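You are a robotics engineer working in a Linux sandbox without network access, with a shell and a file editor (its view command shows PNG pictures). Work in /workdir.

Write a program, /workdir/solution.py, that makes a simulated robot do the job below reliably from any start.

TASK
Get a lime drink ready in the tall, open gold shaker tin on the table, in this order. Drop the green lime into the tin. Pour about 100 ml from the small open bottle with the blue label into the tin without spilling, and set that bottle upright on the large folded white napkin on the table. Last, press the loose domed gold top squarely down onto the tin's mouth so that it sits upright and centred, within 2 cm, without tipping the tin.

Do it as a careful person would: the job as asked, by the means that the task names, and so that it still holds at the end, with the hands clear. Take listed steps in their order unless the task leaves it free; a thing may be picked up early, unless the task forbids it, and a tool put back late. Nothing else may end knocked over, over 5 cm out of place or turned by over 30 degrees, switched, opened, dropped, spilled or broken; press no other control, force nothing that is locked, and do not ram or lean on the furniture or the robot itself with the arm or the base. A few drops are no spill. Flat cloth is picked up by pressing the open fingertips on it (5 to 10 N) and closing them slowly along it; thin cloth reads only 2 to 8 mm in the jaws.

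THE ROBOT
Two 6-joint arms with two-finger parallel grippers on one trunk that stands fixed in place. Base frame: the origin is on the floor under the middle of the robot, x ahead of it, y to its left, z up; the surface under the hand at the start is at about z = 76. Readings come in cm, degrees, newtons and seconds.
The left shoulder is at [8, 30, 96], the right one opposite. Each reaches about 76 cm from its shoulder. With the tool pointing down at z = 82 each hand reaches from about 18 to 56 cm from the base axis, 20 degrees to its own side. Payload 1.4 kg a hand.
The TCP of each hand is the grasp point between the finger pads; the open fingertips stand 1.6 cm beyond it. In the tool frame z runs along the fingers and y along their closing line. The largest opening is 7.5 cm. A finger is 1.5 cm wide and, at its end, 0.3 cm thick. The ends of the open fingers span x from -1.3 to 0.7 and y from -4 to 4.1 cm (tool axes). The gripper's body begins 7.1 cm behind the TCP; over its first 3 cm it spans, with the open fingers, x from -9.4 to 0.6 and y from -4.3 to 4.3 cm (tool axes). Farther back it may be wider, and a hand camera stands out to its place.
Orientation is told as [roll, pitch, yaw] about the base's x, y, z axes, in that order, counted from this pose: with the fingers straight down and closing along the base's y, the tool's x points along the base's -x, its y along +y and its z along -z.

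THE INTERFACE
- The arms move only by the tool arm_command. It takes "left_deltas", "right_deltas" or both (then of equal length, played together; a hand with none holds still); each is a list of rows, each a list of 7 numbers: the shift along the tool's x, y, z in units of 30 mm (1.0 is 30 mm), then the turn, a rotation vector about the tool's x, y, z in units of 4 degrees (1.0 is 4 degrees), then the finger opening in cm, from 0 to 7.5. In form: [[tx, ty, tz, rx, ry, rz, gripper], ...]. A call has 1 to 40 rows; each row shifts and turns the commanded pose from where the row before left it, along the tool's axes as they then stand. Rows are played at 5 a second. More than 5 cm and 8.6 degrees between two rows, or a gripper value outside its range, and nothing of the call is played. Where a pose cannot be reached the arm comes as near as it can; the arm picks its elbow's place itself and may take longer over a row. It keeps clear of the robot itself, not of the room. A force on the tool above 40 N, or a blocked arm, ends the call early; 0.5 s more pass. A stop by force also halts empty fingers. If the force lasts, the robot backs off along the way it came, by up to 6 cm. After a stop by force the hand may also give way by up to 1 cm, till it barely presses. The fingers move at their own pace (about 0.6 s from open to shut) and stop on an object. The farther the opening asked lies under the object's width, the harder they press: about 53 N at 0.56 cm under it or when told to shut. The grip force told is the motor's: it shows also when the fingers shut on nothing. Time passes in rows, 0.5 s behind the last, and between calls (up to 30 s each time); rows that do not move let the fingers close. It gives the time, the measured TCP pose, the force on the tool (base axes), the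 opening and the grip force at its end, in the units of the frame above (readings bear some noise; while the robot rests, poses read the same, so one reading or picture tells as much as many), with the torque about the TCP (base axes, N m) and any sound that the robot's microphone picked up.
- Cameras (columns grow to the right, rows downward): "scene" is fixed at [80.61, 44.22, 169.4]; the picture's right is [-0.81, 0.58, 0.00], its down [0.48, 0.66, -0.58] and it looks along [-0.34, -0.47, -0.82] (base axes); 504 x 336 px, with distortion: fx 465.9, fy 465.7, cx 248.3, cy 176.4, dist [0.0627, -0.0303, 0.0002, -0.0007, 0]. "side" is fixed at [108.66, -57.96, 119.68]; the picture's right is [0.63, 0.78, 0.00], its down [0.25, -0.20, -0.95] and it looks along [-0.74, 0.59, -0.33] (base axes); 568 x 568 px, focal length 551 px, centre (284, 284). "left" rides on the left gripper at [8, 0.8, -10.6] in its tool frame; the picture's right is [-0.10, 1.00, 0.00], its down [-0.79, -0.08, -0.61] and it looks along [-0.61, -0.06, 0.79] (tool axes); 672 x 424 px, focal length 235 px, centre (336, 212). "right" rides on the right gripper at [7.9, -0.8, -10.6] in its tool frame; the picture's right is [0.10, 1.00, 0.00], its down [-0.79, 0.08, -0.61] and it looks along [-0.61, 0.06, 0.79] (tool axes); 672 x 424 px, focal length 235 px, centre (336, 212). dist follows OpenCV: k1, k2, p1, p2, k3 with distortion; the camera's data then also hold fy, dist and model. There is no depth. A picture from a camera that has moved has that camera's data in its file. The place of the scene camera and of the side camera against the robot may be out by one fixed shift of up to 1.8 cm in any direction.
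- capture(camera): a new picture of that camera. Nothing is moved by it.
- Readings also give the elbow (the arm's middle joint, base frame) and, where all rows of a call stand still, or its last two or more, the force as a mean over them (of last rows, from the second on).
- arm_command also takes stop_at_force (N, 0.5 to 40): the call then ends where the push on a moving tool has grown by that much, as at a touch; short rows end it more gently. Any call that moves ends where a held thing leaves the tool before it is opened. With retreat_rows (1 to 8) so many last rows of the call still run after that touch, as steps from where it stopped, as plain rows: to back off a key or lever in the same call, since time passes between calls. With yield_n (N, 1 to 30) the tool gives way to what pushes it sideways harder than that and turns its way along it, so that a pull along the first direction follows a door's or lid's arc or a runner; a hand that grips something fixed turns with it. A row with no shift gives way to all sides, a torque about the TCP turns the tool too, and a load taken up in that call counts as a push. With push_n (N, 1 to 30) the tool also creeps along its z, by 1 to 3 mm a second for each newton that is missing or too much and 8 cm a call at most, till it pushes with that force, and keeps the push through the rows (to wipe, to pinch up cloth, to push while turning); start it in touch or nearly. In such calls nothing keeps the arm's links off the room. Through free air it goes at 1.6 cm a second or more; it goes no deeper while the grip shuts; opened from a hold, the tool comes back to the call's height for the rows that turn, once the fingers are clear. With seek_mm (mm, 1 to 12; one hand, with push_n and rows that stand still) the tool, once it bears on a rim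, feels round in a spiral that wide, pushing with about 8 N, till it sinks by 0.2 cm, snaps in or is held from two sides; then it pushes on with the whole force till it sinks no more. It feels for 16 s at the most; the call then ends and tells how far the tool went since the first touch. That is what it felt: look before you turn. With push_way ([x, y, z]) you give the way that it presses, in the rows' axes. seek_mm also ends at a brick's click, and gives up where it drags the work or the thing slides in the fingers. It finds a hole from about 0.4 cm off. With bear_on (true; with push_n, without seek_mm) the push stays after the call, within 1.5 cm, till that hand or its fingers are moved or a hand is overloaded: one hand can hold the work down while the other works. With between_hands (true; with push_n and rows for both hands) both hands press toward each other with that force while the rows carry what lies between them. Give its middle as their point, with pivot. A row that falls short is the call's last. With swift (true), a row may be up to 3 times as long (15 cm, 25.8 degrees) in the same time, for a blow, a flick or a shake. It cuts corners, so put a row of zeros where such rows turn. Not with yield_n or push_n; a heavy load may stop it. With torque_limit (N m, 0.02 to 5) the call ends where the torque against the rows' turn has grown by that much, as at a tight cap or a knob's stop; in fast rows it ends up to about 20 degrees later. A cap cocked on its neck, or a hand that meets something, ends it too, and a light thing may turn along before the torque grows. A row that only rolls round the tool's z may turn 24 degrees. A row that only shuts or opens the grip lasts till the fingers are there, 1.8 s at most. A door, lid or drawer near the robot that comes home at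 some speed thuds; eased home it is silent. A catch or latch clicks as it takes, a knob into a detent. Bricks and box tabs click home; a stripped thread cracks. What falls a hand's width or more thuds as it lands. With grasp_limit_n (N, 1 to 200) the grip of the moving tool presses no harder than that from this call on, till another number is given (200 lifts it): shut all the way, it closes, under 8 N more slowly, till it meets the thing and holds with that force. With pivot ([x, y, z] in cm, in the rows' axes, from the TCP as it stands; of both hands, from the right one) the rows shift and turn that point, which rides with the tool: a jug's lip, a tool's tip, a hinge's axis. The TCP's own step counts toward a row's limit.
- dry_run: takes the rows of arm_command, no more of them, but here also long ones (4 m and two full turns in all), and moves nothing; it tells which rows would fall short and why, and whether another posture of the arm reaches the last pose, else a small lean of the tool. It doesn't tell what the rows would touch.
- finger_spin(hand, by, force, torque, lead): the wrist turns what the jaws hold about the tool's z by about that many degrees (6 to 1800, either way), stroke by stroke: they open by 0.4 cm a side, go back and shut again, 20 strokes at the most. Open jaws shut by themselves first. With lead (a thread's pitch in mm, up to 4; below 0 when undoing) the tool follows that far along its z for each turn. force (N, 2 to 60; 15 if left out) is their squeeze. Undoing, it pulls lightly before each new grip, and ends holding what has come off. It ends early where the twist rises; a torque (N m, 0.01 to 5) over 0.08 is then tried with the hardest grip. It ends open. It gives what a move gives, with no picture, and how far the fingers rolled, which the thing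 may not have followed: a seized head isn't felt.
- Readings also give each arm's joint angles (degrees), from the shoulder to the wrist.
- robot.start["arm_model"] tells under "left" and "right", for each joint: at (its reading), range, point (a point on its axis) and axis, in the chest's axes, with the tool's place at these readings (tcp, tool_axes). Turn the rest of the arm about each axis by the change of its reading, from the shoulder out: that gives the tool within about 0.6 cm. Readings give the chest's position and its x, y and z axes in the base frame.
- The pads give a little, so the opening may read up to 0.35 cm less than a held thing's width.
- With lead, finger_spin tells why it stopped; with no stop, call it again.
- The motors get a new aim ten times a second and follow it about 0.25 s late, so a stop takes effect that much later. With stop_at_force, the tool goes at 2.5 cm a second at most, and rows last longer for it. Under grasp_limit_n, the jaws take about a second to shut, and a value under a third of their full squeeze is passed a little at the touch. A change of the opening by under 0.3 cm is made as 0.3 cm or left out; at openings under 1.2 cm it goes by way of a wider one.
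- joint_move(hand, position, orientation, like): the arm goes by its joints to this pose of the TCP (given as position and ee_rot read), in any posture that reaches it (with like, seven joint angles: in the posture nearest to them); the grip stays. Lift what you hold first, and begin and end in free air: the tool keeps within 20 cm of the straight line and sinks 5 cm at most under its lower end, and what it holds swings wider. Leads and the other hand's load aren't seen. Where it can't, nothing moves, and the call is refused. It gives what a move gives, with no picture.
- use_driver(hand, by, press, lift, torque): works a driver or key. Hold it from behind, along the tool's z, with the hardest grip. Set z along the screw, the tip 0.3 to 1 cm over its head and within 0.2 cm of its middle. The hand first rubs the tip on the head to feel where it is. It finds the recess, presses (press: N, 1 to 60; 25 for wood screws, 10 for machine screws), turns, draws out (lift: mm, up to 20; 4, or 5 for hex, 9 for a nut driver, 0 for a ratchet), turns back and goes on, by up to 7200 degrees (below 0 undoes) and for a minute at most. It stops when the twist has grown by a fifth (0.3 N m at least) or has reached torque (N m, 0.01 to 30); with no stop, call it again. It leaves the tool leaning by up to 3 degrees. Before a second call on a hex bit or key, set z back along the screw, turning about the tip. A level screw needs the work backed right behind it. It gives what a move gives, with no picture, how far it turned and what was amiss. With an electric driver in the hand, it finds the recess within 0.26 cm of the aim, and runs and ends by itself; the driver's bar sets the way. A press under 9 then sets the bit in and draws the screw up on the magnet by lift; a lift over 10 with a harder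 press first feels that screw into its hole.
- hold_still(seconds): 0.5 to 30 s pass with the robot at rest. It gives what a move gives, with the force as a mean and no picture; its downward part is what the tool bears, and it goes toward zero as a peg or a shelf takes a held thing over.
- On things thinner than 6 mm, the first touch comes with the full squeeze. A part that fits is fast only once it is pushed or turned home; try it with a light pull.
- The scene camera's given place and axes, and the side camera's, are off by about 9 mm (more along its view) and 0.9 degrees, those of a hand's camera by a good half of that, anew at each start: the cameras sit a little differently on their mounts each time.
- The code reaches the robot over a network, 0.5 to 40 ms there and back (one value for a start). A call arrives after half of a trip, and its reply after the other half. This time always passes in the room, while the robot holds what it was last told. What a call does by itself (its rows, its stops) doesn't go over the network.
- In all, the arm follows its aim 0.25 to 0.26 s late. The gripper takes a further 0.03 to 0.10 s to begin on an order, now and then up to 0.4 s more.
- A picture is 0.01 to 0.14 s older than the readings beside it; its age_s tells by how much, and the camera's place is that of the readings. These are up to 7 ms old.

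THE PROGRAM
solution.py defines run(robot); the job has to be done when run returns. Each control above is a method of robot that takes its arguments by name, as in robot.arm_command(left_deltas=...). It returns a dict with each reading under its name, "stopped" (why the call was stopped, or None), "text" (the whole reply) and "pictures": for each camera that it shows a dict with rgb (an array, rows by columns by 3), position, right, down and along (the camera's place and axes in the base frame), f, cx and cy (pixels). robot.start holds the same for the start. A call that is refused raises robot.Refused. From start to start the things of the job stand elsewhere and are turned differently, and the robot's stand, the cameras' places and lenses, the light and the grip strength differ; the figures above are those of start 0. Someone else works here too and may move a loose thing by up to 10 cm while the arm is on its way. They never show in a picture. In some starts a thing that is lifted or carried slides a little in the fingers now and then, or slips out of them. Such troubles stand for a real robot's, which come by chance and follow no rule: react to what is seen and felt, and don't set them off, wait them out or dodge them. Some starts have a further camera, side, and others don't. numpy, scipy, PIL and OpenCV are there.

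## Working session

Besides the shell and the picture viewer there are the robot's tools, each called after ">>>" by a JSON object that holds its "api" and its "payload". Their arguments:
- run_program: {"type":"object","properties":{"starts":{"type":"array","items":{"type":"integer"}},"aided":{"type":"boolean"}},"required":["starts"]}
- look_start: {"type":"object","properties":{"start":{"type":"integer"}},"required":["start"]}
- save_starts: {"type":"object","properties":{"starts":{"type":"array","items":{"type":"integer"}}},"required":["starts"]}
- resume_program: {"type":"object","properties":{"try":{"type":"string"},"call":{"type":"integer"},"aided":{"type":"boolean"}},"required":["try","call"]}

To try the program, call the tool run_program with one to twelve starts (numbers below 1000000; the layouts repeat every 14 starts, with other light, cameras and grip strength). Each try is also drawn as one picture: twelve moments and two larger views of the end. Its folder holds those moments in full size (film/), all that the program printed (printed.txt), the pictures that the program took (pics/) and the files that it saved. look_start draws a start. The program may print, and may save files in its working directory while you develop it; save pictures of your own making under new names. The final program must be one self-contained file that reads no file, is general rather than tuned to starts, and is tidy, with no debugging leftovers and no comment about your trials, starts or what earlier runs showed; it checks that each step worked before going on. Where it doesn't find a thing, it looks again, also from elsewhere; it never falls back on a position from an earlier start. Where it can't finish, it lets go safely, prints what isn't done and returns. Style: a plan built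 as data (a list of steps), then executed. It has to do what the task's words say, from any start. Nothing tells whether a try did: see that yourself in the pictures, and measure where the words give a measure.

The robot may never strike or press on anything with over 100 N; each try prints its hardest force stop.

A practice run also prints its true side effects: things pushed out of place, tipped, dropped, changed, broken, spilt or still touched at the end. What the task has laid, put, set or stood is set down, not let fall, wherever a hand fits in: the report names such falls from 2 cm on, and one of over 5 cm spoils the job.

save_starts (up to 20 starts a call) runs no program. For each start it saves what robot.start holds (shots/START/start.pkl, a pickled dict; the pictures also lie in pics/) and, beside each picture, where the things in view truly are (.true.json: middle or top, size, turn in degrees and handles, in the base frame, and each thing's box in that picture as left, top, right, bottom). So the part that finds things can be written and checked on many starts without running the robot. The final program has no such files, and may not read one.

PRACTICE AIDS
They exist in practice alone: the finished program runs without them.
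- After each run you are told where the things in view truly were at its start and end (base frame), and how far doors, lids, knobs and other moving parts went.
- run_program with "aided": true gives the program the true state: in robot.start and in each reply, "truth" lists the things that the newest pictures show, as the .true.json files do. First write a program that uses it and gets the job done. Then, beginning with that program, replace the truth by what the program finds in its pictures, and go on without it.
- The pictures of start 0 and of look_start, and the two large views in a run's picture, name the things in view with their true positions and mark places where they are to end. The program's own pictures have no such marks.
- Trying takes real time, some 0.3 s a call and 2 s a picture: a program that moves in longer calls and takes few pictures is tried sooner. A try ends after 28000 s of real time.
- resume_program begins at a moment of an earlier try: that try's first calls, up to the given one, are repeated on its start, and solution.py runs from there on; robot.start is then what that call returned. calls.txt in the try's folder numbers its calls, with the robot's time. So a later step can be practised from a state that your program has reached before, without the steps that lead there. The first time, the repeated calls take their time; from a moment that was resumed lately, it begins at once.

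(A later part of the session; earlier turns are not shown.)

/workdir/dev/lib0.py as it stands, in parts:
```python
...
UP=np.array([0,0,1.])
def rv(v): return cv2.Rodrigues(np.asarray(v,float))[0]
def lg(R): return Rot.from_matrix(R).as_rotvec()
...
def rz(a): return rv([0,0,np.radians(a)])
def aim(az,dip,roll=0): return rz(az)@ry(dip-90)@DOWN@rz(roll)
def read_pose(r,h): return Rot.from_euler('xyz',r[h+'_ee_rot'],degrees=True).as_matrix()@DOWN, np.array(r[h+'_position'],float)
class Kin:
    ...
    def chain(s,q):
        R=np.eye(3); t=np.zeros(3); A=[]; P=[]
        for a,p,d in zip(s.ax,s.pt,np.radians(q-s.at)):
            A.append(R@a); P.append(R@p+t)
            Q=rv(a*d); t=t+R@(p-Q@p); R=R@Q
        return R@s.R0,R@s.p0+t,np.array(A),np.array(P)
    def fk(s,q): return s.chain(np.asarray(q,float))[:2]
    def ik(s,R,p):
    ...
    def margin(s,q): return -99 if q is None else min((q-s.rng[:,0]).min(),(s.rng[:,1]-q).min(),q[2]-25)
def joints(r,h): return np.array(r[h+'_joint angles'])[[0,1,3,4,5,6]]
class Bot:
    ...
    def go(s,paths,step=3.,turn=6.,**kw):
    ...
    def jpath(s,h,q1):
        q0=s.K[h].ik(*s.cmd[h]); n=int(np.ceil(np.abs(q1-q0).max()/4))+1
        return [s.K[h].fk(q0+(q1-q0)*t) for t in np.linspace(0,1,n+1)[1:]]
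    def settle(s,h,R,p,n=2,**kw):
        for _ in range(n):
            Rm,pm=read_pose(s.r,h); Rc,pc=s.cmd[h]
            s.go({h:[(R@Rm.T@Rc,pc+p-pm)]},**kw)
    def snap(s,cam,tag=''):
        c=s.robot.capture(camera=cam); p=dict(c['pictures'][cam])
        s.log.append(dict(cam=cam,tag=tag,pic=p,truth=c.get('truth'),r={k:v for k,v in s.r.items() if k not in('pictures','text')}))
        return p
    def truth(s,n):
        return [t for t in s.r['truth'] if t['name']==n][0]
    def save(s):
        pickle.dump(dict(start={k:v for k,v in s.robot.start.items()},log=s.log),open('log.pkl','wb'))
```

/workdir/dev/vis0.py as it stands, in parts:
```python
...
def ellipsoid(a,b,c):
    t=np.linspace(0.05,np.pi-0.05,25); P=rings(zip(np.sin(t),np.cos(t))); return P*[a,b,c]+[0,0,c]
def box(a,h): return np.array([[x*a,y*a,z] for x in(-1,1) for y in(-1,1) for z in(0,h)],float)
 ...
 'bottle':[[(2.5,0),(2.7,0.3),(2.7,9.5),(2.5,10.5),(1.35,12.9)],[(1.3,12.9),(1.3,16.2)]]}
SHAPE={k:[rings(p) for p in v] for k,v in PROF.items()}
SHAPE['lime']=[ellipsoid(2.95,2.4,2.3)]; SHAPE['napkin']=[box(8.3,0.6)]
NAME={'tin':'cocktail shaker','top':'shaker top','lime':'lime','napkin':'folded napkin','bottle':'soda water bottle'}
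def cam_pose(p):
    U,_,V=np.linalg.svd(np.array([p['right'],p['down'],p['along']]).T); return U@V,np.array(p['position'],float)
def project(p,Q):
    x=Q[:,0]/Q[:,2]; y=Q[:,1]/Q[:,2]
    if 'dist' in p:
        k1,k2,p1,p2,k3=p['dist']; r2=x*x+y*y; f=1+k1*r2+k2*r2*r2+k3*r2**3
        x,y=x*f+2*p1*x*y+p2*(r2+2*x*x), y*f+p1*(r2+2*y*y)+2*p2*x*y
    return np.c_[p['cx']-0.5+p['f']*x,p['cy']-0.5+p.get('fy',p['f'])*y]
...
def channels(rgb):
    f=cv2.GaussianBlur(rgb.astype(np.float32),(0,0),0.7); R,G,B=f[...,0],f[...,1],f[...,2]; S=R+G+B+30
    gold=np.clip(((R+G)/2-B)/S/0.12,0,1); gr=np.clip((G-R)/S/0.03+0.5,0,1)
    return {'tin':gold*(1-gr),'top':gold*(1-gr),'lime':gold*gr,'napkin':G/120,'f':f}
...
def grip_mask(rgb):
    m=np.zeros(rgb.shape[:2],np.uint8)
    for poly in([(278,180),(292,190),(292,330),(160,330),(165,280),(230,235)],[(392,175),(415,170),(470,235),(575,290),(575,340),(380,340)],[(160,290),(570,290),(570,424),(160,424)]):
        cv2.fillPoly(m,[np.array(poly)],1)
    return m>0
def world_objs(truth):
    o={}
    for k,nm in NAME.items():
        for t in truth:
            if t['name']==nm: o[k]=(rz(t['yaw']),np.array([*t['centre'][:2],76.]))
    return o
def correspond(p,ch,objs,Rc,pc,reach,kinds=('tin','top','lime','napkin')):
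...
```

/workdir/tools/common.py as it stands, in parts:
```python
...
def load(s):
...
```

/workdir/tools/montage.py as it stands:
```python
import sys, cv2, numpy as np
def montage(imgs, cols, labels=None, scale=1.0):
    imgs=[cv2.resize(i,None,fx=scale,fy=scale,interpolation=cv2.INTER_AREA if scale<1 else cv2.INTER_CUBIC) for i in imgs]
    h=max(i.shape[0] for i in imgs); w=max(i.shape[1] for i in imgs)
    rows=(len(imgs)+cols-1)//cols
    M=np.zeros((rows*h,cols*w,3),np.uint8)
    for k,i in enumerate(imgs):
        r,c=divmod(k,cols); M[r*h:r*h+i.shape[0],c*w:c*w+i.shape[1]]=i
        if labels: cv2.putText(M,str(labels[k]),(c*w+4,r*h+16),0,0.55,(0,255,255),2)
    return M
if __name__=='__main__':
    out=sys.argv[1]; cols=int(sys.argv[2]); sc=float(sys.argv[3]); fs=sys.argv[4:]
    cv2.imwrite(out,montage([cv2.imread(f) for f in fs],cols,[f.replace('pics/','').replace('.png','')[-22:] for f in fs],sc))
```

View /workdir/out/m1.png

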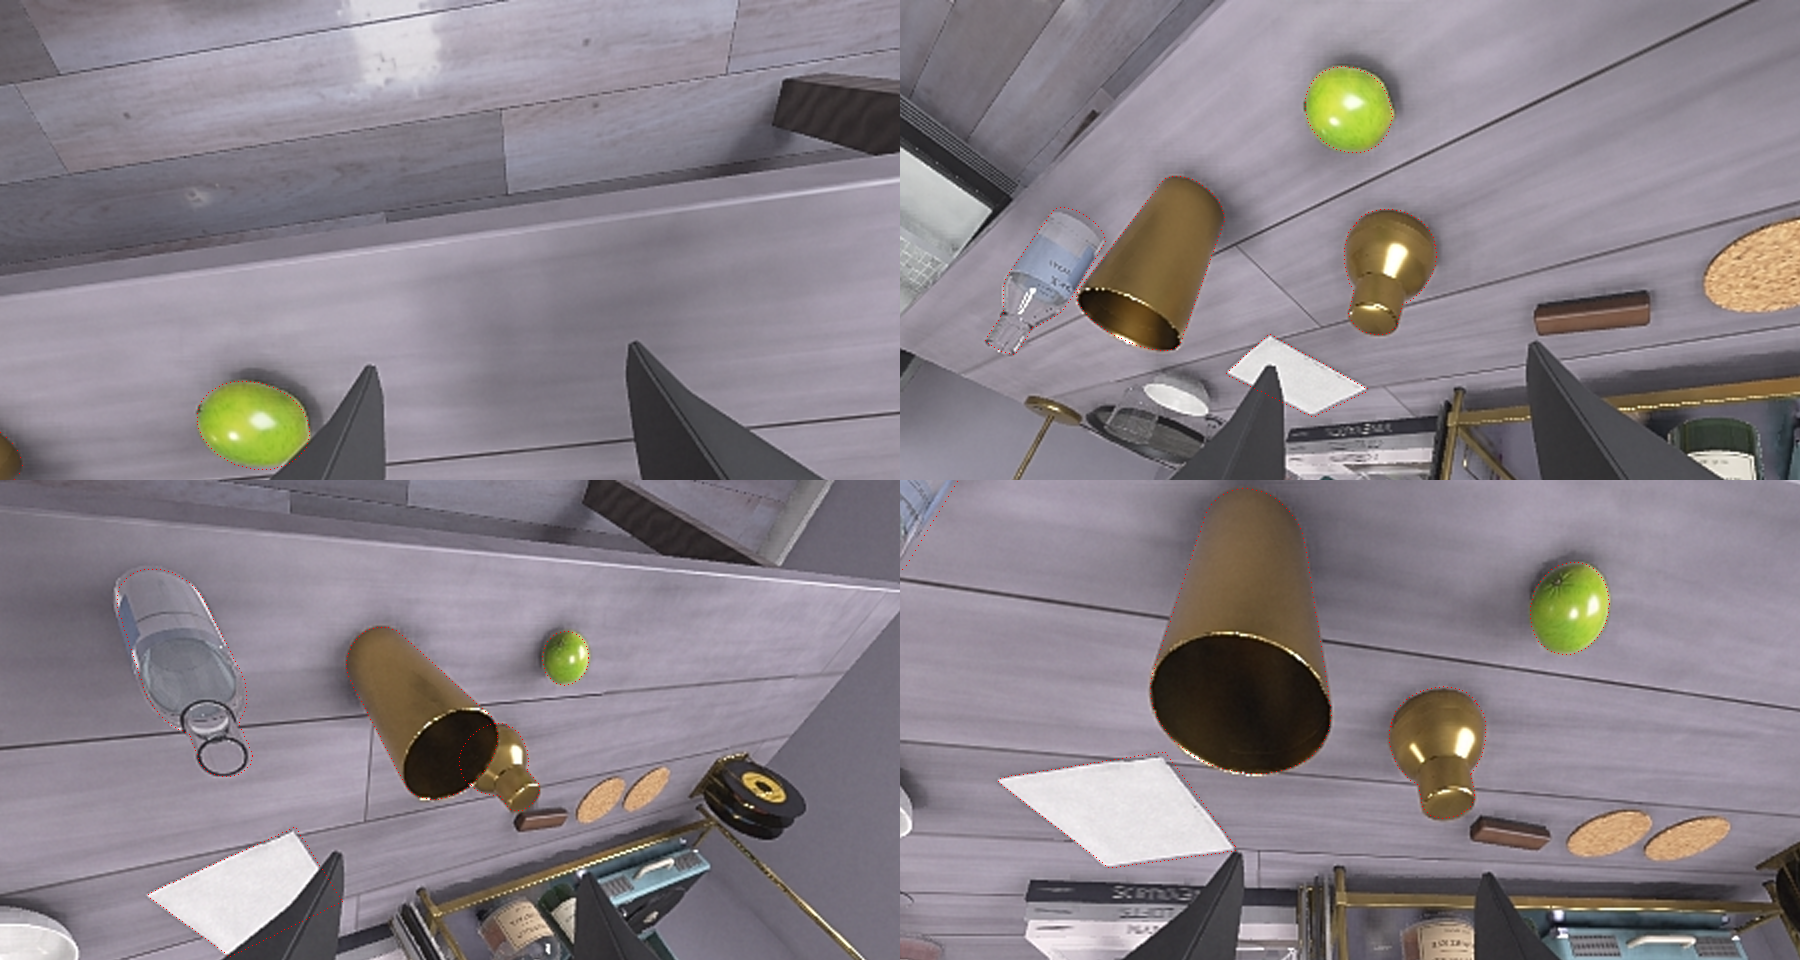

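```bash
cd /workdir; cat > dev/t2.py <<'E'
import sys; sys.path[:0]=['/workdir/dev','/workdir/tools']
from vis0 import *; import vis0
cams=pickle.load(open('out/cams.pkl','rb'))
sift=cv2.SIFT_create(1500,contrastThreshold=0.02)
def feats(p):
    g=cv2.cvtColor(p['rgb'],cv2.COLOR_RGB2GRAY); m=(~grip_mask(p['rgb'])).astype(np.uint8)
    k,d=sift.detectAndCompute(g,m); u=np.array([x.pt for x in k])-0.25
    d=np.sqrt(d/d.sum(1,keepdims=True))
    return np.c_[(u[:,0]-p['cx']+.5)/p['f'],(u[:,1]-p['cy']+.5)/p['f'],np.ones(len(u))],d
def epi(Ra,pa,Rb,pb,a,b):
    t=pb-pa; A=a@Ra.T; B=b@Rb.T; la=np.cross(t,B)@Ra; lb=np.cross(t,A)@Rb
    return 235*(a*la).sum(1)/np.sqrt((la[:,:2]**2).sum(1)+(lb[:,:2]**2).sum(1))
out={}
for s in (4,8,10,7):
    D=pickle.load(open(f'runs/003_start{s}/log.pkl','rb')); L=D['log']; objs=world_objs(D['start']['truth'])
    ids=[i for i in range(2,len(L)) if (s,i) in cams]; F={i:feats(L[i]['pic']) for i in ids}; P={i:cams[s,i][:2] for i in ids}; M={}
    for a in ids:
        for b in ids:
            if a<b and np.linalg.norm(P[a][1]-P[b][1])>3:
                S=F[a][1]@F[b][1].T; j=S.argmax(1); top=np.sort(S,1)[:,-2:]; d=np.sqrt(np.maximum(2-2*top,0))
                ok=(d[:,1]<0.75*d[:,0])&(S.argmax(0)[j]==np.arange(len(j))); A,B=F[a][0][ok],F[b][0][j[ok]]
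                ok=abs(epi(*P[a],*P[b],A,B))<6
                if ok.sum()>=8: M[a,b]=(A[ok],B[ok])
    print(s,len(M),sum(len(m[0]) for m in M.values()))
    out[s]=(ids,P,M)
pickle.dump(out,open('out/matches.pkl','wb'))
E
cat > dev/t3.py <<'E'
import sys; sys.path[:0]=['/workdir/dev','/workdir/tools']
from vis0 import *; import vis0
exec(open('dev/t2.py').read().split('out={}')[0].split("cams=")[0]+'def epi'+open('dev/t2.py').read().split('def epi')[1].split('out={}')[0])
MM=pickle.load(open('out/matches.pkl','rb')); res_all={}; CC=[]
for s in MM:
    D=pickle.load(open(f'runs/003_start{s}/log.pkl','rb')); L=D['log']; objs=world_objs(D['start']['truth'])
    ids,P,M=MM[s]; ch={i:channels(L[i]['pic']['rgb']) for i in ids}; ix={i:6*k for k,i in enumerate(ids)}
    for it in range(9):
        if it%3==0: C={i:correspond(L[i]['pic'],ch[i],objs,*P[i],4 if it==0 else 3,('tin','top','lime')) for i in ids}
        N=6*len(ids); H=np.eye(N)*1e-3; g=np.zeros(N); E1=[];E2=[]
        def pert(i,k):
            x=np.zeros(6); x[k]=1e-5; return P[i][0]@rv(x[:3]),P[i][1]+x[3:]
        sc=1.5 if it<3 else 0.5
        for i in ids:
            X=np.concatenate([X@objs[k][0].T+objs[k][1] for k,X,_,_ in C[i]]); u=np.concatenate([c[2] for c in C[i]]); n=np.concatenate([c[3] for c in C[i]])
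            f=lambda R,p:((project(L[i]['pic'],(X-p)@R)-u)*n).sum(1)
            r=f(*P[i]); J=np.array([(f(*pert(i,k))-r)/1e-5 for k in range(6)]).T; w=0.5/(1+(r/sc)**2); E1.append(r)
            sl=slice(ix[i],ix[i]+6); H[sl,sl]+=J.T@(J*w[:,None]); g[sl]+=J.T@(w*r)
        for (a,b),(A,B) in M.items():
            r=epi(*P[a],*P[b],A,B); J=np.array([(epi(*pert(a,k),*P[b],A,B)-r)/1e-5 for k in range(6)]+[(epi(*P[a],*pert(b,k),A,B)-r)/1e-5 for k in range(6)]).T
            w=1/(1+(r/sc)**2); I=np.r_[ix[a]:ix[a]+6,ix[b]:ix[b]+6]; H[np.ix_(I,I)]+=J.T@(J*w[:,None]); g[I]+=J.T@(w*r); E2.append(r)
        x=-np.linalg.solve(H,g)
        for i in ids: P[i]=(P[i][0]@rv(x[ix[i]:ix[i]+3]),P[i][1]+x[ix[i]+3:ix[i]+6])
    print(s,np.median(abs(np.concatenate(E1))),np.median(abs(np.concatenate(E2))))
    res_all[s]=P
    for i in ids:
        for k,X,u,n in correspond(L[i]['pic'],ch[i],objs,*P[i],3):
            Q=(X@objs[k][0].T+objs[k][1]-P[i][1])@P[i][0]; r=-((project(L[i]['pic'],Q)-u)*n).sum(1)
            n3=np.c_[n,-(n*Q[:,:2]/Q[:,2:]).sum(1)]; sc=np.linalg.norm(n3,axis=1); n3=(n3/sc[:,None])@P[i][0].T@objs[k][0]
            CC.append((k,X,n3,r*Q[:,2]/235/sc,Q[:,2]/235/sc))
pickle.dump((res_all,CC),open('out/ba.pkl','wb'))
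E
time python3 dev/t2.py; time python3 dev/t3.py
cat > dev/t4.py <<'E'
import sys; sys.path[:0]=['/workdir/dev','/workdir/tools']
from vis0 import *
P,CC=pickle.load(open('out/ba.pkl','rb'))
for k in('tin','top','lime','napkin'):
    X,n,r,px=[np.concatenate([c[j] for c in CC if c[0]==k]) for j in(1,2,3,4)]
    print(k,len(r))
    if k in('tin','top'):
        for z in np.unique(np.round(X[:,2]*(2 if k=='top' else 0.5))):
            for lo,hi in((-1,-.5),(-.5,.5),(.5,1)):
                m=(np.round(X[:,2]*(2 if k=='top' else 0.5))==z)&(n[:,2]>lo)&(n[:,2]<hi)
                if m.sum()>40: print('  z %.1f nz %.1f  n %d  %.3f  near %.3f far %.3f'%(X[m,2].mean(),n[m,2].mean(),m.sum(),np.median(r[m]),np.median(r[m&(px<np.median(px[m]))]),np.median(r[m&(px>=np.median(px[m]))])))
    else:
        for a in range(3):
            for sg in(-1,1): m=n[:,a]*sg>0.8; print('  ',a,sg,m.sum(),np.median(r[m]).round(3) if m.any() else '')
E
python3 dev/t4.py
```

```text
4 159 3649
8 185 6341
10 153 3121
7 192 6979
4 0.3749846559055168 0.3252428455568327
8 0.3909834356271187 0.2685765500733995
10 0.3741209371471759 0.31313747601268427
7 0.3846036029173753 0.272383298898443
tin 7661
  z 0.1 nz -0.7  n 769  0.019  near 0.031 far 0.006
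  z 0.3 nz -0.3  n 890  -0.030  near 0.013 far -0.062
  z 2.0 nz -0.1  n 563  -0.101  near -0.085 far -0.135
  z 4.0 nz -0.1  n 593  -0.084  near -0.058 far -0.108
  z 6.0 nz -0.1  n 626  -0.066  near -0.048 far -0.083
  z 8.0 nz -0.1  n 622  -0.049  near -0.034 far -0.068
  z 10.0 nz -0.1  n 610  -0.039  near -0.026 far -0.055
  z 12.0 nz -0.1  n 575  -0.040  near -0.028 far -0.056
  z 13.9 nz 0.1  n 835  -0.053  near -0.043 far -0.068
  z 14.2 nz 0.8  n 1578  -0.006  near 0.004 far -0.018
top 4838
  z 0.0 nz -0.7  n 978  -0.011  near -0.007 far -0.014
  z 0.0 nz -0.3  n 467  -0.009  near -0.007 far -0.016
  z 1.0 nz -0.2  n 529  -0.038  near -0.038 far -0.040
  z 1.5 nz 0.1  n 105  -0.055  near -0.044 far -0.059
  z 2.1 nz 0.1  n 232  -0.125  near -0.133 far -0.117
  z 2.5 nz 0.3  n 112  -0.140  near -0.132 far -0.157
  z 3.0 nz 0.3  n 123  -0.154  near -0.154 far -0.157
  z 3.4 nz 0.4  n 259  -0.132  near -0.131 far -0.134
  z 4.0 nz 0.4  n 114  -0.132  near -0.129 far -0.132
  z 4.4 nz 0.5  n 113  -0.196  near -0.196 far -0.196
  z 4.6 nz 0.6  n 134  -0.251  near -0.254 far -0.244
  z 5.0 nz 0.6  n 111  -0.254  near -0.253 far -0.260
  z 5.3 nz 0.7  n 87  -0.167  near -0.191 far -0.141
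  z 6.5 nz 0.0  n 100  0.042  near 0.044 far 0.042
  z 7.0 nz 0.0  n 111  0.058  near 0.046 far 0.059
  z 7.5 nz 0.0  n 122  0.044  near 0.036 far 0.048
  z 8.0 nz 0.0  n 136  0.045  near 0.042 far 0.045
  z 8.6 nz 0.2  n 298  0.030  near 0.046 far 0.024
  z 8.9 nz 0.5  n 63  0.081  near 0.078 far 0.084
  z 9.0 nz 0.8  n 613  0.059  near 0.061 far 0.057
lime 3084
   0 -1 297 -0.1
   0 1 303 -0.03
   1 -1 376 0.001
   1 1 360 -0.002
   2 -1 23 -0.064
   2 1 78 0.022
napkin 5304
   0 -1 347 0.02
   0 1 416 -0.149
   1 -1 434 -0.236
   1 1 261 -0.069
   2 -1 691 -0.138
   2 1 1367 -0.363
real	0m19.271s
user	0m28.321s
sys	0m2.379s

real	0m15.999s
user	0m15.342s
sys	0m0.714s
```

```bash
cd /workdir; python3 - <<'E'
import re
s=open('dev/vis0.py').read()
a=s.index("PROF={"); b=s.index("SHAPE={k")
s=s[:a]+"""PROF={'tin':[[(2.95,0),(3.06,0.15),(3.1,0.8),(4.15,13.9),(4.17,14.1),(4.13,14.2)]],
 'top':[[(4.0,0),(4.0,0.9)],[(4.24,0.9),(4.26,1.1),(4.08,2.2),(3.76,3.25),(3.15,4.35),(2.55,5.15),(2.0,5.7)],[(2.25,5.7),(2.25,8.65),(2.05,9.0),(1.2,9.26),(0.1,9.33)]],
 'bottle':[[(2.5,0),(2.7,0.3),(2.7,9.5),(2.5,10.5),(1.35,12.9)],[(1.3,12.9),(1.3,16.2)]]}
"""+s[b:]
s=s.replace("ellipsoid(2.95,2.4,2.3)","ellipsoid(2.9,2.4,2.3)").replace("box(8.3,0.6)","box(8.2,0.35)")
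open('dev/vis0.py','w').write(s)
E
python3 dev/t3.py; python3 dev/t4.py | head -34
cat > dev/t5.py <<'E'
import sys; sys.path[:0]=['/workdir/dev','/workdir/tools']
from vis0 import *
P,CC=pickle.load(open('out/ba.pkl','rb'))
for s in P:
    D=pickle.load(open(f'runs/003_start{s}/log.pkl','rb')); L=D['log']
    for h in('left','right'):
        K=Kin(D['start'],h); ids=[i for i in P[s] if L[i]['cam']==h]
        def res(x):
            o=[]
            for i in ids:
                l=L[i]; q=joints(l['r'],h); R0,p0=K.fk(q); R1,p1=K.fk(q+x[:6]); Rc,pc=cam_pose(l['pic'])
                Rm=R0.T@Rc; pm=R0.T@(pc-p0)
                R=R1@Rm@rv(np.radians(x[6:9])); p=p1+R1@(pm+x[9:12])
                o.append(np.r_[np.degrees(lg(P[s][i][0]@R.T)),(P[s][i][1]-p)*2])
            return np.r_[np.concatenate(o),x[:6]*0.02,x[6:9]*0.2,x[9:]*0.2]
        f=least_squares(res,np.zeros(12),loss='soft_l1',f_scale=0.5); r=f.fun[:-12].reshape(-1,6)/[1,1,1,2,2,2]
        print(s,h,f.x,'rms',np.sqrt((r**2).mean(0)))
        if s==8: 
            for i,e in zip(ids,r): print('     ',joints(L[i]['r'],h).round(0),e)
E
python3 dev/t5.py
```

```text
4 0.2465170912933875 0.3249021430788334
8 0.29487768164992834 0.26802587695905306
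10 0.2583799811402738 0.3163250490797763
7 0.2706822198282293 0.27099237724303704
tin 7665
  z 0.0 nz -0.7  n 751  -0.003  near 0.007 far -0.020
  z 0.3 nz -0.3  n 908  -0.019  near 0.008 far -0.045
  z 2.0 nz -0.1  n 566  -0.079  near -0.060 far -0.099
  z 4.0 nz -0.1  n 594  -0.056  near -0.040 far -0.075
  z 6.0 nz -0.1  n 628  -0.038  near -0.025 far -0.054
  z 8.0 nz -0.1  n 626  -0.024  near -0.014 far -0.034
  z 10.0 nz -0.1  n 610  -0.017  near -0.007 far -0.031
  z 12.0 nz -0.1  n 582  -0.017  near -0.007 far -0.032
  z 13.9 nz 0.1  n 830  -0.036  near -0.028 far -0.046
  z 14.2 nz 0.8  n 1570  -0.014  near -0.001 far -0.026
top 4870
  z 0.0 nz -0.7  n 977  -0.016  near -0.015 far -0.017
  z 0.0 nz -0.3  n 474  -0.010  near -0.007 far -0.016
  z 1.0 nz -0.1  n 574  -0.020  near -0.019 far -0.022
  z 1.5 nz 0.2  n 101  0.010  near 0.022 far -0.003
  z 2.1 nz 0.2  n 209  -0.026  near -0.034 far -0.015
  z 2.5 nz 0.3  n 120  -0.021  near -0.024 far -0.008
  z 3.1 nz 0.4  n 274  0.003  near 0.005 far -0.004
  z 3.5 nz 0.5  n 129  0.035  near 0.048 far 0.022
  z 4.0 nz 0.5  n 119  0.006  near 0.006 far 0.002
  z 4.5 nz 0.6  n 165  -0.048  near -0.052 far -0.046
  z 5.0 nz 0.6  n 95  -0.083  near -0.092 far -0.070
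  z 6.0 nz 0.0  n 79  -0.011  near -0.008 far -0.013
  z 6.5 nz -0.0  n 117  0.000  near 0.008 far -0.014
  z 7.0 nz -0.0  n 119  -0.008  near -0.014 far -0.003
  z 7.5 nz 0.0  n 130  -0.005  near -0.005 far -0.002
  z 8.0 nz -0.0  n 132  -0.027  near -0.025 far -0.035
  z 8.6 nz 0.2  n 300  -0.029  near -0.019 far -0.045
  z 8.9 nz 0.5  n 63  0.016  near 0.024 far 0.004
  z 9.0 nz 0.8  n 636  -0.010  near -0.003 far -0.022
lime 3063
   0 -1 300 -0.065
   0 1 308 0.004
4 left [ 0.66 -0.46  0.86 -1.78  1.15 -0.8  -0.06 -0.08  0.14 -0.37 -0.94 -0.7 ] rms [0.13 0.11 0.12 0.1  0.1  0.12]
4 right [ 0.21 -1.66  1.73 -3.77 -0.7   0.27 -0.05  0.43  0.23  1.02  0.47 -0.94] rms [0.3  0.34 0.23 0.22 0.46 0.38]
8 left [ 0.92 -2.11  2.65 -4.35  2.49  0.32 -0.22  0.74  0.43  0.41 -0.33 -0.64] rms [0.19 0.22 0.18 0.28 0.29 0.42]
      [20.  0. 80. 85. 90. -0.] [-0.11  0.06  0.24 -0.27  0.   -0.29]
      [  9.   1.  90.  66.  74. -66.] [ 0.16  0.06  0.11  0.16 -0.45  0.  ]
      [ 38.  15.  87.  70. 122. -39.] [ 0.06  0.28  0.37  0.11 -0.17 -0.33]
      [ 44. -16. 127.  26. 117. -14.] [ 0.46  0.16 -0.    0.17 -0.29  0.57]
      [ -4.  23.  67.  76.  63. -25.] [-0.1   0.01  0.06 -0.19  0.22 -0.74]
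      [ -1. -31. 130.  37.  60.  12.] [ 0.11 -0.3   0.14 -0.16  0.07  0.14]
      [  1. -38. 126.  64.  58. -22.] [-0.07 -0.39  0.4  -0.21 -0.17  0.19]
      [ 40. -12. 104.  71.  98.  51.] [-0.22  0.13  0.04 -0.76 -0.11 -0.17]
      [ 44. -23. 124.  42. 126.  -7.] [ 0.34  0.15  0.05 -0.03 -0.15  0.72]
      [  9. -13. 108.  62.  78.   3.] [-0.04 -0.2  -0.01 -0.31  0.14 -0.21]
      [ 32. -36. 129.  52.  94. -66.] [ 0.02  0.03  0.2  -0.1  -0.77  0.68]
      [  2. -11. 115.  62.  62. -33.] [ 0.01 -0.27  0.04 -0.13 -0.18 -0.22]
      [ -4. -28. 132.  29.  61.  34.] [ 0.13 -0.36  0.01 -0.25  0.04 -0.1 ]
8 right [ 0.51  0.06 -0.46  1.1   2.18  0.12 -0.01 -0.12 -0.25 -0.19  0.36  0.32] rms [0.18 0.09 0.15 0.06 0.1  0.08]
      [20.  1. 79. 85. 90. -0.] [ 0.51 -0.21 -0.09  0.01 -0.12 -0.03]
      [26.  4. 72. 70. 81. 55.] [-0.05 -0.   -0.13  0.14  0.09  0.11]
      [47.  6. 98. 46. 91. 17.] [-0.09  0.08 -0.06  0.05  0.03 -0.01]
      [ 36.  22.  65.  58.  73. -44.] [-0.2   0.08  0.11  0.02  0.18  0.21]
      [41.  7. 98. 48. 72.  8.] [-0.2  -0.09 -0.19  0.05 -0.02 -0.09]
      [ 25.  -4. 115.  28.  59.  20.] [-0.09  0.05  0.12 -0.01  0.05 -0.01]
      [ 44. -10. 119.  28.  97. -66.] [ 0.01  0.07  0.11 -0.03 -0.02 -0.  ]
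      [ 25. -10. 114.  33.  60.  51.] [-0.13  0.    0.09 -0.1   0.11 -0.02]
      [ 50. -26. 132.  27.  93.  -8.] [-0.08 -0.04  0.18  0.04 -0.11 -0.13]
      [ 10. -17. 128.  34.  52.  44.] [ 0.09 -0.09  0.08 -0.06  0.04  0.  ]
      [ 26.  -0. 125.   8.  48.  55.] [-0.15  0.12 -0.1   0.08 -0.11  0.03]
      [ 17. -23. 137.  13.  68.   8.] [ 0.11 -0.01  0.24 -0.03  0.07 -0.  ]
      [ 25.   3.  98.  55.  59. -66.] [ 0.06 -0.05 -0.25  0.02 -0.13  0.11]
10 left [ 1.04 -1.85  2.25 -3.69  0.52  4.92 -0.63 -0.   -0.01  0.14  0.44 -0.12] rms [0.3  0.39 0.16 0.18 0.25 0.33]
10 right [-0.15  0.97 -1.2   2.64  1.5   0.28  0.32  0.21  0.25  0.08 -0.14  0.56] rms [0.14 0.12 0.12 0.1  0.2  0.24]
7 left [-0.45  0.78 -1.25  1.67 -0.33  2.11  0.06  0.18 -0.05  0.29  0.67  0.01] rms [0.21 0.12 0.16 0.1  0.2  0.16]
7 right [ 0.51 -0.66  0.55 -1.1   1.09  0.99 -0.18 -0.23 -0.16 -0.31 -0.04 -0.4 ] rms [0.13 0.15 0.16 0.12 0.15 0.16]
```

```bash
cd /workdir; cat > dev/t6.py <<'E'
import sys; sys.path[:0]=['/workdir/dev','/workdir/tools']
from vis0 import *
P,CC=pickle.load(open('out/ba.pkl','rb'))
data=[]
for s in P:
    D=pickle.load(open(f'runs/003_start{s}/log.pkl','rb')); L=D['log']
    for h in('left','right'):
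        K=Kin(D['start'],h); rows=[]
        for i in P[s]:
            if L[i]['cam']!=h: continue
            l=L[i]; q=joints(l['r'],h); R0,p0,A,Pt=K.chain(q); Rc,pc=cam_pose(l['pic']); Rr,pr=read_pose(l['r'],h)
            y=np.r_[np.degrees(lg(P[s][i][0]@Rc.T)),P[s][i][1]-pc]
            def tw(a,p): return np.r_[a,np.cross(a,pc-p)*np.pi/180]
            J=np.array([tw(a,p) for a,p in zip(A,Pt)]).T
            F={'joint':J,'mountR':np.array([tw(a,pc) for a in R0.T]).T,'mountT':np.r_[np.zeros((3,3)),R0],
               'baseR':np.array([tw(a,Pt[0]) for a in np.eye(3)[:2]]).T,'baseT':np.r_[np.zeros((3,3)),np.eye(3)],
               'tcpRbase':np.array([tw(a,p0) for a in np.eye(3)]).T,'tcpRtool':np.array([tw(a,p0) for a in R0.T]).T,
               'gain':J*(q-K.at)/57.3}
            # gravity torque
            ms=[(1.2,(Pt[1]+Pt[2])/2,1),(1.0,(Pt[2]+Pt[3])/2,2),(0.5,Pt[3],2),(0.45,Pt[5],3),(0.8,p0-R0@[4.4,0,10],5)]
            tq=np.array([sum(m*np.cross(c-Pt[j],[0,0,-9.81])@A[j] for m,c,k in ms if k>=j)/100 for j in range(6)])
            F['grav']=J*tq
            F['gsign']=J*np.tanh(tq/0.1)
            rows.append((y,F,q,tq,np.r_[np.degrees(lg(Rr@R0.T)),pr-p0]))
        data.append((s,h,rows))
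pickle.dump(data,open('out/lin.pkl','wb'))
W=np.array([1,1,1,2,2,2.])
for model in (['joint'],['joint','mountR','mountT'],['joint','mountR','mountT','baseT'],['joint','mountR','mountT','baseT','baseR'],['joint','mountR','mountT','grav'],['joint','mountR','mountT','gain'],['joint','mountR','mountT','tcpRbase'],['tcpRbase','mountR','mountT','baseT'],['tcpRtool','mountT','baseT']):
    o=[]
    for s,h,rows in data:
        A=np.concatenate([np.hstack([F[m] for m in model])*W[:,None] for y,F,*_ in rows]); y=np.concatenate([r[0]*W for r in rows])
        x=np.linalg.solve(A.T@A+0.003*np.eye(A.shape[1]),A.T@y); r=(y-A@x)
        o.append(np.sqrt((r**2).sum()/(len(r)-A.shape[1])))
        if model[-1]=='baseT' and len(model)==4 and model[0]=='joint': print('   ',s,h,x)
    print(model,np.array(o))
print(np.array([r[4] for r in data[2][2]]).std(0))
E
python3 dev/t6.py
```

```text
['joint'] [0.65 0.75 0.65 0.3  0.57 0.4  0.48 0.36]
['joint', 'mountR', 'mountT'] [0.19 0.58 0.53 0.17 0.46 0.31 0.27 0.25]
    4 left [ 0.68  0.13  0.54 -2.08  1.12 -0.23 -0.04 -0.04  0.69 -0.45 -0.85 -0.19 -0.56  0.3   0.48]
    4 right [-0.99  0.19  0.21 -4.01 -1.32 -0.4  -0.41  0.18 -0.39  0.52  0.06 -0.42 -1.81  0.22  0.44]
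    8 left [ 0.25 -0.36  0.77 -4.3   2.25 -0.12 -0.73 -0.24 -0.12  0.28  0.29  0.28 -1.69 -0.32  0.46]
    8 right [ 0.55 -0.34  0.31  0.71  2.2   0.12  0.24 -0.05 -0.12 -0.21  0.36  0.37  0.15  0.04  0.21]
    10 left [-0.17  0.07 -0.14 -3.17 -0.11  2.18  0.12 -0.58 -1.73 -0.03  0.36  0.54 -1.57 -0.18  0.2 ]
    10 right [ 0.13 -0.19  0.24  2.38  1.64  0.18 -0.31  0.31  0.37  0.26 -0.06  0.05  0.84  0.3  -0.2 ]
    7 left [ 0.27  0.1   0.3   0.76 -0.07  1.49 -0.19 -0.04 -1.38  0.44  0.23  0.01  0.48  0.41  0.43]
    7 right [-0.04  0.07  0.66 -1.93  0.79  0.37  0.28 -0.15  0.24 -0.4  -0.12 -0.1  -0.73  0.01  0.58]
['joint', 'mountR', 'mountT', 'baseT'] [0.15 0.15 0.13 0.16 0.18 0.18 0.14 0.13]
['joint', 'mountR', 'mountT', 'baseT', 'baseR'] [0.13 0.13 0.13 0.15 0.12 0.14 0.13 0.13]
['joint', 'mountR', 'mountT', 'grav'] [0.17 0.54 0.48 0.16 0.42 0.29 0.27 0.22]
['joint', 'mountR', 'mountT', 'gain'] [0.17 0.52 0.47 0.16 0.41 0.27 0.23 0.23]
['joint', 'mountR', 'mountT', 'tcpRbase'] [0.18 0.43 0.4  0.16 0.35 0.31 0.21 0.22]
['tcpRbase', 'mountR', 'mountT', 'baseT'] [0.3  0.6  0.68 0.31 0.54 0.5  0.19 0.24]
['tcpRtool', 'mountT', 'baseT'] [0.51 1.06 1.26 0.64 0.97 0.94 0.37 0.41]
[0.05 0.05 0.05 0.02 0.01 0.02]
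```

```bash
cd /workdir; cat > dev/exp2.py <<'E'
CAL={'left':(np.array([0.25,-0.36,0.77,-4.3,2.25,-0.12]),np.array([-1.69,-0.32,0.46])),'right':(np.array([0.55,-0.34,0.31,0.71,2.2,0.12]),np.array([0.15,0.04,0.21]))}
def run(robot):
    b=Bot(robot)
    def nom(h,R,p):
        q=b.K[h].ik(R,p-CAL[h][1]); assert q is not None; 
        if b.K[h].margin(q)<2: print('margin',q)
        return b.K[h].fk(q-CAL[h][0])
    def qof(h,R,p): return b.K[h].ik(*nom(h,R,p))
    def look(h,cam,tgt,roll=0):
        v=np.array(tgt,float)-cam; az=np.degrees(np.arctan2(v[1],v[0])); dip=np.degrees(np.arctan2(-v[2],np.hypot(*v[:2])))
        R=aim(az,dip+18,roll); return R,cam-R@[8,0,-10.6]
    b.go({h:[(b.cmd[h][0],b.cmd[h][1]+[0,0,11.5])] for h in b.K})
    home=np.array([20,0,80,85,90,0.])
    b.go({h:b.jpath(h,home) for h in b.K})
    # gripper shape
    b.go({'left':b.jpath('left',qof('left',*look('left',np.array([38,22,110.]),[38,-12,108])))})
    for R in (aim(0,20,0),aim(0,20,90),aim(0,20,-90),aim(70,10,0)):
        b.go({'right':b.jpath('right',qof('right',R,np.array([50,-12,110.]) if R[1,2]<0.5 else np.array([42,-6,112.])))}); b.snap('left','shape')
    b.go({h:b.jpath(h,home) for h in b.K})
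    bo=np.array(b.truth('soda water bottle')['centre']); tin=np.array(b.truth('cocktail shaker')['centre'])
    h='right'; az=15; dip=28; R=aim(az,dip); g=np.array([bo[0],bo[1],84.]); f=rz(az)@[1,0,0]
    b.go({h:b.jpath(h,qof(h,R,g-f*6+[0,0,16]))}); b.snap(h,'pre')
    b.go({h:[nom(h,R,g-f*6+[0,0,2])]}); b.snap(h,'pre')
    b.go({h:[nom(h,R,g)]},step=1.5); b.settle(h,*nom(h,R,g)); b.snap(h,'at'); b.snap('side','at')
    b.grip[h]=0; b.go({h:[b.cmd[h]]*4}); print(b.r['text']); b.snap(h,'held')
    Rg,pg=R,g; Rb=Rg.T; pb=Rg.T@(np.array([bo[0],bo[1],76])-pg)
    b.go({h:[nom(h,R,g+[0,0,10])]},step=1.5); b.snap(h,'lift'); print(b.truth('soda water bottle'),b.r[h+'_grip_width'])
    az2=28; d=rz(az2)@[0,1,0]; ax=np.cross(UP,d)
    def pour(th):
        Q=rv(ax*np.radians(th)); R=Q@aim(az2,dip); k=np.clip((62-th)/62,0,1)
        lip=np.array([tin[0],tin[1],94.5])-d*(1.2+9*k*k)+[0,0,8*k]
        return R,lip-Q@(d*1.2+[0,0,16.2])-R@pb
    b.go({h:[nom(h,*pour(0))]}); 
    b.go({'left':b.jpath('left',qof('left',*look('left',np.array([50,28,106.]),[tin[0],tin[1],92])))})
    b.snap(h,'p0'); b.snap('left','p0')
    b.go({h:[nom(h,*pour(t)) for t in range(4,57,4)]})
    th=56
    for t in (60,64,68,72,76,80,84):
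        b.go({h:[nom(h,*pour(x)) for x in np.arange(th+1,t+.1,1)]}); th=t
        t1=b.r['time_s']; b.snap(h,f'p{t}a'); b.snap('left',f'p{t}a'); b.r=robot.hold_still(seconds=2); b.snap(h,f'p{t}'); b.snap('side',f'p{t}')
        print(t,t1,b.r['time_s'],[k for k in b.r if 'sound' in k or 'hear' in k],b.r['right_mean force'],b.r['right_wrist_torque'],joints(b.r,h),b.truth('soda water bottle'),b.truth('cocktail shaker'))
    print(b.r['text'])
    b.go({h:[nom(h,*pour(t)) for t in range(84,-1,-4)]}); b.snap(h,'after'); b.snap('left','after'); b.snap('side','after')
    b.save()
E
cat dev/lib0.py dev/exp2.py > solution.py
```

```text
(no output)
```

>>> {"api": "run_program", "payload": {"starts": [8], "aided": true}}

```text
start 8: the program crashed; ended at 53 s after 27 calls; force stops 0; side effects: mixer is still touched; picture: runs/004_start8/film.png
truly, at the start (base frame, cm): lime middle [42.8, 4.9, 78.3], turned 28.0 degrees; cocktail shaker middle [52.0, 5.0, 83.1], turned -90.0 degrees; soda water bottle middle [42.1, -16.6, 84.1], turned 48.0 degrees; folded napkin middle [70.5, -3.1, 76.3], turned -164.0 degrees; shaker top middle [53.4, 26.3, 80.6], turned -127.0 degrees; dip dish middle [67.0, -31.0, 78.0], turned -90.0 degrees; record brush middle [69.0, 35.0, 77.1], turned -98.0 degrees; tumbler middle [68.0, -46.0, 80.6], turned -90.0 degrees; coaster middle [69.0, 49.0, 76.3], turned -80.0 degrees; wine glass middle [81.0, -41.0, 86.2], turned -90.0 degrees; coaster middle [69.0, 61.0, 76.3], turned -90.0 degrees
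truly, at the end (base frame, cm): lime middle [42.8, 4.9, 78.3], turned 28.0 degrees; cocktail shaker middle [52.0, 5.0, 83.1], turned -90.0 degrees; soda water bottle middle [55.5, -6.3, 91.6], turned 61.0 degrees; folded napkin middle [70.5, -3.1, 76.3], turned -164.0 degrees; shaker top middle [53.4, 26.3, 80.6], turned -127.0 degrees; screw cap middle [82.1, -5.3, 90.0], turned 90.0 degrees; screw cap middle [81.2, 2.4, 97.5], turned 90.0 degrees; foil capsule middle [81.9, -12.9, 97.9], turned 90.0 degrees; foil capsule middle [83.4, -5.3, 105.1], turned 90.0 degrees; dip dish middle [67.0, -31.0, 78.0], turned -90.0 degrees; screw cap middle [80.3, 2.4, 112.7], turned 90.0 degrees; screw cap middle [81.2, -12.9, 112.7], turned 90.0 degrees; screw cap middle [81.2, -5.3, 120.2], turned 90.0 degrees; booklet middle [91.6, 12.8, 85.5], turned 0.0 degrees; wine list middle [92.4, 11.3, 85.5], its own corners [[83.3, 11.4, 76.4], [101.5, 11.4, 76.4], [101.5, 11.6, 94.6], [83.3, 11.7, 94.6]], 4% lying open; booklet middle [92.2, 14.2, 85.5], turned 0.0 degrees
time_s: 49.1
left_position: [31.55, 20.61, 107.95]
left_ee_rot: [-0.2, -15.1, -20.3]
left_ft_force: [2.7, -0.3, 0.8]
left_mean force: [2.45, -0.19, 1.17]
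left_wrist_torque: [-0.05, -0.02, -0.04]
left_grip_width: 7.49
left_finger_force: 0.0
left_joint angles: [20.0, 0.1, 0.0, 80.6, 84.3, 89.8, -0.2]
left_elbow: [7.92, 29.29, 122.4]
right_position: [42.58, -16.27, 84.17]
right_ee_rot: [2.8, -63.2, 14.0]
right_ft_force: [-1.7, -0.5, 1.6]
right_mean force: [-1.37, -0.34, 1.56]
right_wrist_torque: [-0.01, 0.02, -0.01]
right_grip_width: 5.26
right_finger_force: 50.8
right_joint angles: [22.0, 14.3, 0.0, 153.3, -50.7, 94.4, 3.6]
right_elbow: [13.89, -26.81, 121.61]
right joints allow a turn about the tool's z of: [110.0, -120.0]
chest position: [0.01, 0.0, 96.0]
chest axes: [[1.0, 0.0, 0.0], [0.0, 1.0, 0.0], [0.0, 0.0, 1.0]]
{'name': 'soda water bottle', 'centre': [40.1, -17.2, 91.2], 'size': [5.4, 5.4, 16.2], 'yaw': 49.0, 'tilt': 6, 'foot_top_z': [82.8, 99.6]} 5.26
Traceback (most recent call last):
  File "solution.py", line 113, in run
    b.go({'left':b.jpath('left',qof('left',*look('left',np.array([50,28,106.]),[tin[0],tin[1],92])))})
                                ~~~^^^^^^^^^^^^^^^^^^^^^^^^^^^^^^^^^^^^^^^^^^^^^^^^^^^^^^^^^^^^^^^^
  File "solution.py", line 87, in qof
    def qof(h,R,p): return b.K[h].ik(*nom(h,R,p))
                                      ~~~^^^^^^^
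  File "solution.py", line 84, in nom
    q=b.K[h].ik(R,p-CAL[h][1]); assert q is not None;
                                       ^^^^^^^^^^^^^
AssertionError
```

```bash
cd /workdir; ls runs/004_start8/pics | grep png | tr '\n' ' '; cat runs/004_start8/calls.txt | tr '\n' ';'; python3 tools/montage.py out/m1.png 3 0.85 $(ls runs/004_start8/pics/*.png | grep -v 000_ | head -12)
```

```text
000_left.png 000_right.png 000_scene.png 000_side.png 006_left.png 009_left.png 013_left.png 016_left.png 020_right.png 023_right.png 027_right.png 028_side.png 030_right.png 033_right.png 1 1.5 s arm_command;2 3.6 s arm_command;3 7.9 s arm_command;4 12.6 s arm_command;5 12.6 s capture;6 17.8 s arm_command;7 17.8 s capture;8 26.3 s arm_command;9 27.9 s arm_command;10 27.9 s capture;11 33.0 s arm_command;12 33.0 s capture;13 38.1 s arm_command;14 42.9 s arm_command;15 42.9 s capture;16 44.6 s arm_command;17 44.6 s capture;18 46.1 s arm_command;19 46.8 s arm_command;20 47.6 s arm_command;21 47.6 s capture;22 47.6 s capture;23 49.1 s arm_command;24 49.1 s capture;25 51.0 s arm_command;26 51.0 s capture;27 53.0 s arm_command;
```

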